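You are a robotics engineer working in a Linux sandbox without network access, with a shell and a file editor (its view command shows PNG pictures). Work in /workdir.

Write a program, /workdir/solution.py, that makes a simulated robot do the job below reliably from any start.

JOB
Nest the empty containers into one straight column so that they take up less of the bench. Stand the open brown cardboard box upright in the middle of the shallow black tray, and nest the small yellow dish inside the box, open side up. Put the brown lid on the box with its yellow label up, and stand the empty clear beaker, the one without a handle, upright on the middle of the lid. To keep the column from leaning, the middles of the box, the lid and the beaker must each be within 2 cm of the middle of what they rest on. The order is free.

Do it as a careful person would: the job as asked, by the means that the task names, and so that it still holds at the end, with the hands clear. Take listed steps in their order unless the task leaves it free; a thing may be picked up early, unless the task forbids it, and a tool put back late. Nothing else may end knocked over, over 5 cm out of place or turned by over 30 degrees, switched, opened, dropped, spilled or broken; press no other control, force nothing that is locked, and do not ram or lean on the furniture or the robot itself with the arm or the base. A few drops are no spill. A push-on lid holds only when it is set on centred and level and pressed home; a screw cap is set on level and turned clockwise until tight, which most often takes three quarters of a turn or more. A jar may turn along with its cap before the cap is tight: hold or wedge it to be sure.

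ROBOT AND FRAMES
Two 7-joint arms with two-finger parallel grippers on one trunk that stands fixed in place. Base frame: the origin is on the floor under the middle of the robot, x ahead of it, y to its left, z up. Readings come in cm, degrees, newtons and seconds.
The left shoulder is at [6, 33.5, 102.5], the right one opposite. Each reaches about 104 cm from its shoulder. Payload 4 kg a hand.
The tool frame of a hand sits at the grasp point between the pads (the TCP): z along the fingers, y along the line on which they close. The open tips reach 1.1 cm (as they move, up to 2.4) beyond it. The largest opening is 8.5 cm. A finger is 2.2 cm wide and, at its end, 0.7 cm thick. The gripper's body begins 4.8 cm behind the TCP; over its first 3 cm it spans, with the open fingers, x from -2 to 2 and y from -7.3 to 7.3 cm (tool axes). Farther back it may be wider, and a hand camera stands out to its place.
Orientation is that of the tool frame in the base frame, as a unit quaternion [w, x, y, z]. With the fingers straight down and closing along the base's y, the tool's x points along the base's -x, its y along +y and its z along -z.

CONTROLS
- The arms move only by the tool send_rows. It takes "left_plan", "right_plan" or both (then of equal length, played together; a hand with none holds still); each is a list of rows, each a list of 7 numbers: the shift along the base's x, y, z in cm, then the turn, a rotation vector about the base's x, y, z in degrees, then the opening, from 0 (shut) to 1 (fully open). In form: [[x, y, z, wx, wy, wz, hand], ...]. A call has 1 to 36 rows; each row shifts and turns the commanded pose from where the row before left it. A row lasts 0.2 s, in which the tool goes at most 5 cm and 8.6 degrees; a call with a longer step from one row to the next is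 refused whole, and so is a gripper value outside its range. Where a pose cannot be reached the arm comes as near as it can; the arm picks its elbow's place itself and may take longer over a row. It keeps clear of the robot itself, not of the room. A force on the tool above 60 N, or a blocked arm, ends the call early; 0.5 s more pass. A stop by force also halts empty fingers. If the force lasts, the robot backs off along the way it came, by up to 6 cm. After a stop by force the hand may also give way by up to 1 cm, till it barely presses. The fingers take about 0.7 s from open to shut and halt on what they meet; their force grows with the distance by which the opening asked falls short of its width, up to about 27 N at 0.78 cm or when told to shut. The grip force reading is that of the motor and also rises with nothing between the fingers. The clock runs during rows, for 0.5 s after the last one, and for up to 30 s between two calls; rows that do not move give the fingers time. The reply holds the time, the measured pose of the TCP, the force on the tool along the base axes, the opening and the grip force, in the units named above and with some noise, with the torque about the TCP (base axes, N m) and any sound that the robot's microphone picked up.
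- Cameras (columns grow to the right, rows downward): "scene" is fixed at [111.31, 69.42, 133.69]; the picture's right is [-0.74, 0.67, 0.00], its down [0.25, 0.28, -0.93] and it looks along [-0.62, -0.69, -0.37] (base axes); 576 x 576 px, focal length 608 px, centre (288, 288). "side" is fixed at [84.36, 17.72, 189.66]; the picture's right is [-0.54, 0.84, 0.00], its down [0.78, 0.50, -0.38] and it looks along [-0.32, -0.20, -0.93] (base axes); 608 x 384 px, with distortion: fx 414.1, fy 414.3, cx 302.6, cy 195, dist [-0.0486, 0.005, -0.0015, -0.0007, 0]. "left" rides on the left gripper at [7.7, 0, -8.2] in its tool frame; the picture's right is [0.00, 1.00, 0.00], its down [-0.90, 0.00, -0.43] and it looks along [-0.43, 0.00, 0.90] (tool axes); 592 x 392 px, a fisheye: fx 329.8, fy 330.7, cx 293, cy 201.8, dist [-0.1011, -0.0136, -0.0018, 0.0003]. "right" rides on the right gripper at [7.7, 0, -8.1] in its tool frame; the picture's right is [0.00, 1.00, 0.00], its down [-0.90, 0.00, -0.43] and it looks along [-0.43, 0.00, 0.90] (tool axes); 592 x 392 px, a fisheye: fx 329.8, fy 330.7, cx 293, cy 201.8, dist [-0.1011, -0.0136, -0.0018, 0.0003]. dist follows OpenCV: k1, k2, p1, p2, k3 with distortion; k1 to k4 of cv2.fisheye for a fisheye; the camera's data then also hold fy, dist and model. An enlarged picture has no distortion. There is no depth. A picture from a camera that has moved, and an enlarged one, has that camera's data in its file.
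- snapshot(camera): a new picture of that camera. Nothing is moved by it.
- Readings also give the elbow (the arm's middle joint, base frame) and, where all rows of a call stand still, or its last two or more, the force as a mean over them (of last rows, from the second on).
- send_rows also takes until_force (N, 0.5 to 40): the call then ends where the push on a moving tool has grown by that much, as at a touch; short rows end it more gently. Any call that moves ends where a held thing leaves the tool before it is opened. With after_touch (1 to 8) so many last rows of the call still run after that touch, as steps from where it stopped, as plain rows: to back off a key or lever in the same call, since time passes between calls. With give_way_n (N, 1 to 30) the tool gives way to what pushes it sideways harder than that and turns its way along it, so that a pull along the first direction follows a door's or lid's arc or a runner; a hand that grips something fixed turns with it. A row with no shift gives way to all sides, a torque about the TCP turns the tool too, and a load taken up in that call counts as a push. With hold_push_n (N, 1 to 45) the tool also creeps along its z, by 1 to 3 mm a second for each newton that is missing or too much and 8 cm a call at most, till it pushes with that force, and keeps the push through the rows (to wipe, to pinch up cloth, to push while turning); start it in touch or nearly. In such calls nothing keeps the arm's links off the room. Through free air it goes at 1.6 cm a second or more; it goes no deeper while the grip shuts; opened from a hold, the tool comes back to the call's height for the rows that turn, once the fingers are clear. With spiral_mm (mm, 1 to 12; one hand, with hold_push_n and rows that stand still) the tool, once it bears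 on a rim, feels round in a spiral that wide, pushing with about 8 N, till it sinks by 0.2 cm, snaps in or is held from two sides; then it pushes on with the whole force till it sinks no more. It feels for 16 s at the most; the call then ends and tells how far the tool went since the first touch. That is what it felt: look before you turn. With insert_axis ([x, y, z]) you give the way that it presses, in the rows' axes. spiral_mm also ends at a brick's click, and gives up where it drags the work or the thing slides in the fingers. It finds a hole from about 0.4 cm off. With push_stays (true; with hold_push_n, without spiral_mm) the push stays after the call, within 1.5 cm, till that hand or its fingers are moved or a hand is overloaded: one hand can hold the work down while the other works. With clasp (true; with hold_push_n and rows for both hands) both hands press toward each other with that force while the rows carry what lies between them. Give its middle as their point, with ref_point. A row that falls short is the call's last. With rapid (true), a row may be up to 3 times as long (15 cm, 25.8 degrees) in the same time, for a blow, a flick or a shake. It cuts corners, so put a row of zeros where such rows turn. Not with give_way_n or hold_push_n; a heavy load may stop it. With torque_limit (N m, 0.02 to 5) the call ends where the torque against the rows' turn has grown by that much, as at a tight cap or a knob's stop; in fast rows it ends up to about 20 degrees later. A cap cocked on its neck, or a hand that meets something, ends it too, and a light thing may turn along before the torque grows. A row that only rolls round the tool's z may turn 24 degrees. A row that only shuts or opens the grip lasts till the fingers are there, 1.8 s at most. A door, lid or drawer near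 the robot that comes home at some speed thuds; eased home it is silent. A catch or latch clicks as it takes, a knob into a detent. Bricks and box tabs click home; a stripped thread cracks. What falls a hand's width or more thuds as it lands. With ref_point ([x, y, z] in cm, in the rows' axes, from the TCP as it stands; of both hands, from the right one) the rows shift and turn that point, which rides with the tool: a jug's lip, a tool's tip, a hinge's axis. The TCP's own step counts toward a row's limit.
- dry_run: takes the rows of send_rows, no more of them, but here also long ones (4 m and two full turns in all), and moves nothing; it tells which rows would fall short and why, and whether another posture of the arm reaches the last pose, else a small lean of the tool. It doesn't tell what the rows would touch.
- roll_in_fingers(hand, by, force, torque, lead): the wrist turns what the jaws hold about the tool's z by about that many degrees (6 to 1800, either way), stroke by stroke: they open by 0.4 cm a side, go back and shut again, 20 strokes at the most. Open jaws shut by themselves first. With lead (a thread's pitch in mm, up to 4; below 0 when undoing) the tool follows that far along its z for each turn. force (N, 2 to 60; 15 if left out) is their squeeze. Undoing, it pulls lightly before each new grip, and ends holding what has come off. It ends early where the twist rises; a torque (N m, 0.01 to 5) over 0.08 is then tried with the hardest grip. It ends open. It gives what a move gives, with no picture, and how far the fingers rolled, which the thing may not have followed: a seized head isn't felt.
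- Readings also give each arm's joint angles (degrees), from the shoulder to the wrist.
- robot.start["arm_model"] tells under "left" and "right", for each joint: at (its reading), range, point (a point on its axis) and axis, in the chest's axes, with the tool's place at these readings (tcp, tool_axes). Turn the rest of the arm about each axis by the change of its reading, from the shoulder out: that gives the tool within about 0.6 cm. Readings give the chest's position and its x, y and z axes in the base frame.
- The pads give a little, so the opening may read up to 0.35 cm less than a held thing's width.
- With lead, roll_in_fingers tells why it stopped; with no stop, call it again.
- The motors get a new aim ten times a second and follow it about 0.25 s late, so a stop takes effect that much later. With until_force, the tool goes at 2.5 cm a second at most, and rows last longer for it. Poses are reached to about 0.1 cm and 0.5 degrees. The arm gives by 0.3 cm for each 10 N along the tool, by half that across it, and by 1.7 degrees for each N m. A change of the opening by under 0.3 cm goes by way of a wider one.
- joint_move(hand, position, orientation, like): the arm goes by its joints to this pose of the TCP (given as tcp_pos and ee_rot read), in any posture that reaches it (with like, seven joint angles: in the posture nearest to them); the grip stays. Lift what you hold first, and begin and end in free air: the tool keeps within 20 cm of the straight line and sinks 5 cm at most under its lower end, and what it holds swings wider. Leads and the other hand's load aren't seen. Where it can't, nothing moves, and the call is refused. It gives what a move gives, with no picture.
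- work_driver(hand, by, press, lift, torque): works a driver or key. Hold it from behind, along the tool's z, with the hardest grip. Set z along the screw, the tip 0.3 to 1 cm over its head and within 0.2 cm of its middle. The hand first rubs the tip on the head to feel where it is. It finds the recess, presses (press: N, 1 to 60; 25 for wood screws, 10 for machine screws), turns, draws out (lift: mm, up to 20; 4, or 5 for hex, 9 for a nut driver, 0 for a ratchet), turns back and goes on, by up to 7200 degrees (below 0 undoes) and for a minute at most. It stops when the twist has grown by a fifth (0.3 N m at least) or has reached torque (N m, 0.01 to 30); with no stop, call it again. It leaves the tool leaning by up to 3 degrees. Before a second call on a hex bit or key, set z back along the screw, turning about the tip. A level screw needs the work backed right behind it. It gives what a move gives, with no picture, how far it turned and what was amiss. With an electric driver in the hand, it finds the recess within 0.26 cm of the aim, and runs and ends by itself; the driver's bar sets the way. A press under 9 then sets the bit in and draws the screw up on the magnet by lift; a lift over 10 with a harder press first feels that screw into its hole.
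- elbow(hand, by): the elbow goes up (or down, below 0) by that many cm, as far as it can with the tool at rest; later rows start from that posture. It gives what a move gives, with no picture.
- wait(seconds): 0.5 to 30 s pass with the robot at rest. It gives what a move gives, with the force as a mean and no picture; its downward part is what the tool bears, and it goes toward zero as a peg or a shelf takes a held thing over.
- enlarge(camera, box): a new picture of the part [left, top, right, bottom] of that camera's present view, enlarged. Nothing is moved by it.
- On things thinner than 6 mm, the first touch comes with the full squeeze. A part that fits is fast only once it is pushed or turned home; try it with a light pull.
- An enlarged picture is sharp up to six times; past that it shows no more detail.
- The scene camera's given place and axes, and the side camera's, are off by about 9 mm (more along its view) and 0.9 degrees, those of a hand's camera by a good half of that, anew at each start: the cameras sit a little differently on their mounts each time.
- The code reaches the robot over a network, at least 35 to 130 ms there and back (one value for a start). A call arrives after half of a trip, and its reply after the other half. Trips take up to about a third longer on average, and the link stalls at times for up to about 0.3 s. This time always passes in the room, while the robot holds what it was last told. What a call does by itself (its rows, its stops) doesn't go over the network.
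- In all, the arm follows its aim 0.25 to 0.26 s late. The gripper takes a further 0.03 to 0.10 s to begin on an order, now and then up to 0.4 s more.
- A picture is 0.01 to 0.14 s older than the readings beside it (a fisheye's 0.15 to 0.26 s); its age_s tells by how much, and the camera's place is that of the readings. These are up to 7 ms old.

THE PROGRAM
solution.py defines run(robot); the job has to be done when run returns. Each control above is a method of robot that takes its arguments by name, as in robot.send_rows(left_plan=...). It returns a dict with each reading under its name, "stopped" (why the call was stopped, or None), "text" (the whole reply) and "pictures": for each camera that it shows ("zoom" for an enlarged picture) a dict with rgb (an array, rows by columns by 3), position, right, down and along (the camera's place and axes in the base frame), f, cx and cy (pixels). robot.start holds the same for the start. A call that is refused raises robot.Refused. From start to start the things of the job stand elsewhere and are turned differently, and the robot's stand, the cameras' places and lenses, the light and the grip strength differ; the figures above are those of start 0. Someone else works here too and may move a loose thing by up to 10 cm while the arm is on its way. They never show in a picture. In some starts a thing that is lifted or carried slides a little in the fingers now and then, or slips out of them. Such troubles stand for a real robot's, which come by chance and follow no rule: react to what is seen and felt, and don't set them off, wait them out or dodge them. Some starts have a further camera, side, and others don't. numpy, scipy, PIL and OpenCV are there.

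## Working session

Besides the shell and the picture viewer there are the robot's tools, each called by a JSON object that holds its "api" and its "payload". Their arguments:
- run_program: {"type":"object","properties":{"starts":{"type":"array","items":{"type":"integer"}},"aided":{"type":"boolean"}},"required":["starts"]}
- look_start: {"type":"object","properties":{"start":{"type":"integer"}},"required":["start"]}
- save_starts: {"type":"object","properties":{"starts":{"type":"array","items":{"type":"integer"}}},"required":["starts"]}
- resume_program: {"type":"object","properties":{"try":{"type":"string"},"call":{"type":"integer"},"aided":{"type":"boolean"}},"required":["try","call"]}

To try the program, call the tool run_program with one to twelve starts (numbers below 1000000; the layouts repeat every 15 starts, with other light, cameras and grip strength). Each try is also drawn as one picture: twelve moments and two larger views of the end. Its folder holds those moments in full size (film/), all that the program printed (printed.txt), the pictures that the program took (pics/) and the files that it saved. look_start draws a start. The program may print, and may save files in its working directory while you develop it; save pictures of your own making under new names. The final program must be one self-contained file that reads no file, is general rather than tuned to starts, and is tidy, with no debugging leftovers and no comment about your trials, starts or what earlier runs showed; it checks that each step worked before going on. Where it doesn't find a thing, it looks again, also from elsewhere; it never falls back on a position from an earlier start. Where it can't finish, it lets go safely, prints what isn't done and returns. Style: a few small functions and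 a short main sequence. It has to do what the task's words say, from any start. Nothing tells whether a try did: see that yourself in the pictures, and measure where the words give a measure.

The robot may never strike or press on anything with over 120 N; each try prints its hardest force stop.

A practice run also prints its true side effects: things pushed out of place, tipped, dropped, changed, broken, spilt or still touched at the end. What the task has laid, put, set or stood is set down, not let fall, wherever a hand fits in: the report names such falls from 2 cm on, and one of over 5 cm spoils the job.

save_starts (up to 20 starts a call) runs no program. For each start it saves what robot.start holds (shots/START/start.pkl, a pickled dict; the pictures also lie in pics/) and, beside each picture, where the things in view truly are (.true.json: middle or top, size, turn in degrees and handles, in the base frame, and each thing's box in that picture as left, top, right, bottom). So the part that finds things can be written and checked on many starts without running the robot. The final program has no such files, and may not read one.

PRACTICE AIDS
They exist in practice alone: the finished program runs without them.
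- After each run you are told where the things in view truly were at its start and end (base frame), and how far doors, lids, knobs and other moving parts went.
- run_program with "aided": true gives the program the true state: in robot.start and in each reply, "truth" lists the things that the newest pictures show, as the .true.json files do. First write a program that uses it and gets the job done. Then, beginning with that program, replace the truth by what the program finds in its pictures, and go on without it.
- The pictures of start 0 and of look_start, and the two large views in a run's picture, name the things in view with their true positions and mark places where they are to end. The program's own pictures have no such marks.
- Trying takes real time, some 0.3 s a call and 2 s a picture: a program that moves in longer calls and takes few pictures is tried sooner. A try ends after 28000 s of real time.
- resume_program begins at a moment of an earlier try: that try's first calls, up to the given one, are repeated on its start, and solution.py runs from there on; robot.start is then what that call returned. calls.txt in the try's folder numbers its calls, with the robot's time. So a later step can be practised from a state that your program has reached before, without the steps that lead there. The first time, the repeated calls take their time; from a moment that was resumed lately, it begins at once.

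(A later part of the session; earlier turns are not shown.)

View /workdir/runs/030_start690012/film.png

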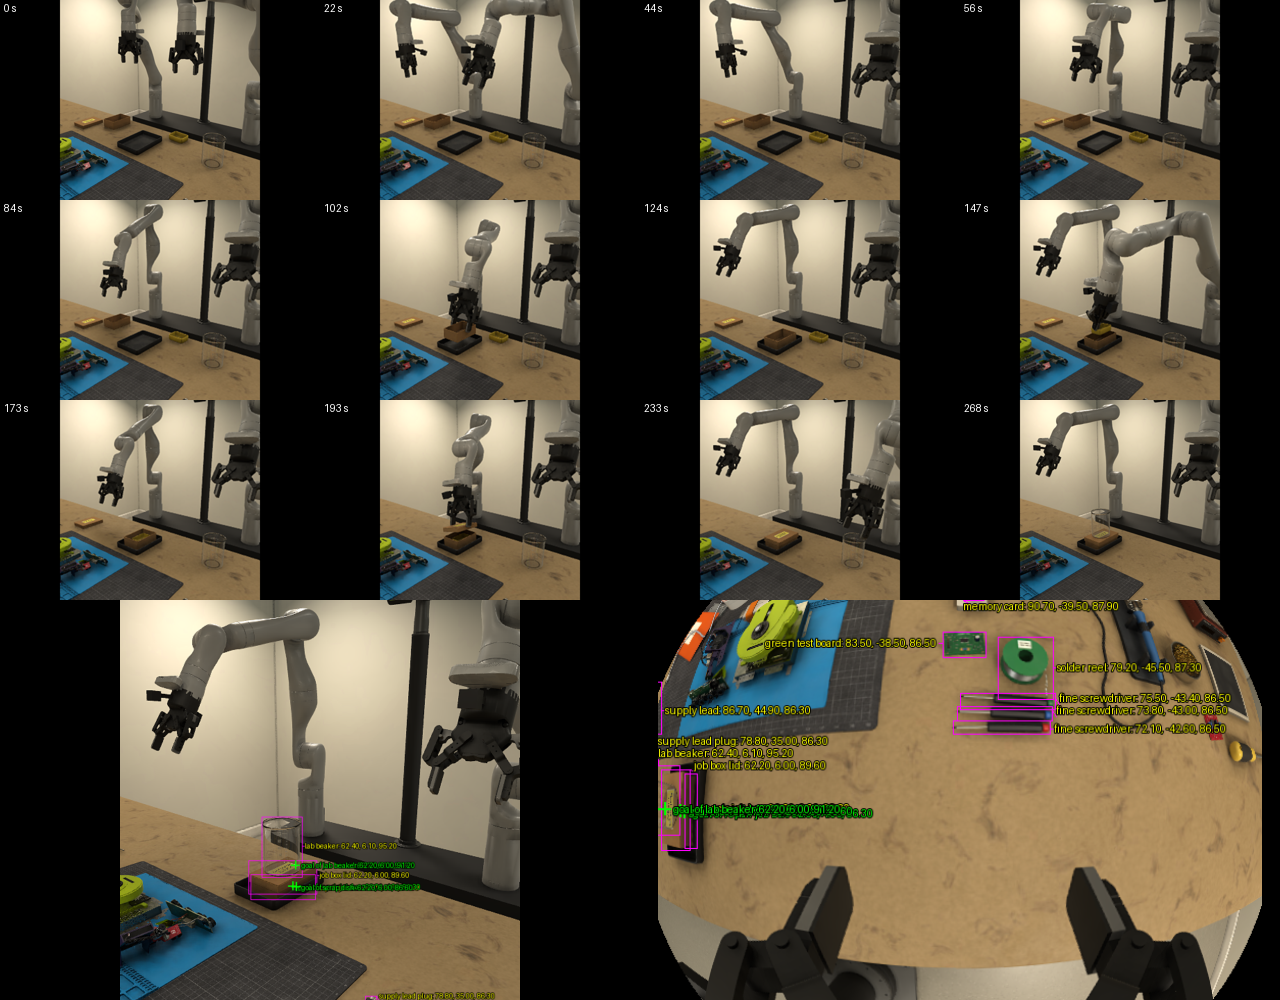

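```bash
cd /workdir && cmp solution.py dev/good_030.py && cmp solution.py runs/030_start690012/solution.py && echo same; cat runs/030_*/printed.txt | sort | uniq -c; cat runs/020_*/printed.txt | sort | uniq -c; grep -h "PRINT Trying" runs/022_*/log.txt runs/029_*/log.txt | cut -d' ' -f5- | sort | uniq -c; grep -n "#" solution.py | cut -c1-150 | grep -v -- "-----"
```

```text
same
     12 The column stands.
      1 Trying again: the dish is not where it was
      1 Trying again: the lid did not come to rest at the right height
      4 The column stands.
      1 Trying again: the dish slipped out of the fingers
      3 the beaker slipped out of the fingers
      2 the box is not where it was
      1 the box slipped out of the fingers
      2 the dish is not where it was
      1 the dish slipped out of the fingers
      1 the lid did not come to rest at the right height
      1 the tray is not where it was
17:# The wall's thickness (None: treated as solid), the radii of the rim, the foot and the corners, and the colour.
28:# From the bottom up: what each thing rests on, how high above that one's foot, and how far off its middle it may be.
31:# The width gripped, the opening before that, the squeeze in newtons (the open box crushes easily), the
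32:# fingertips' heights above the foot (the best first), and the hand's headings, each with its place along
33:# the thing. The dish is pinched by an end wall, since the fingers would jam in the box beside it.
43:# The stretch of bench that is searched (x from, x to, y from, y to), a first guess of its height,
44:# and the left hand's places for looking it over (x, y, height above it, heading, lean).
324:# How far a fit may move a pose along and about x, y and z.
```

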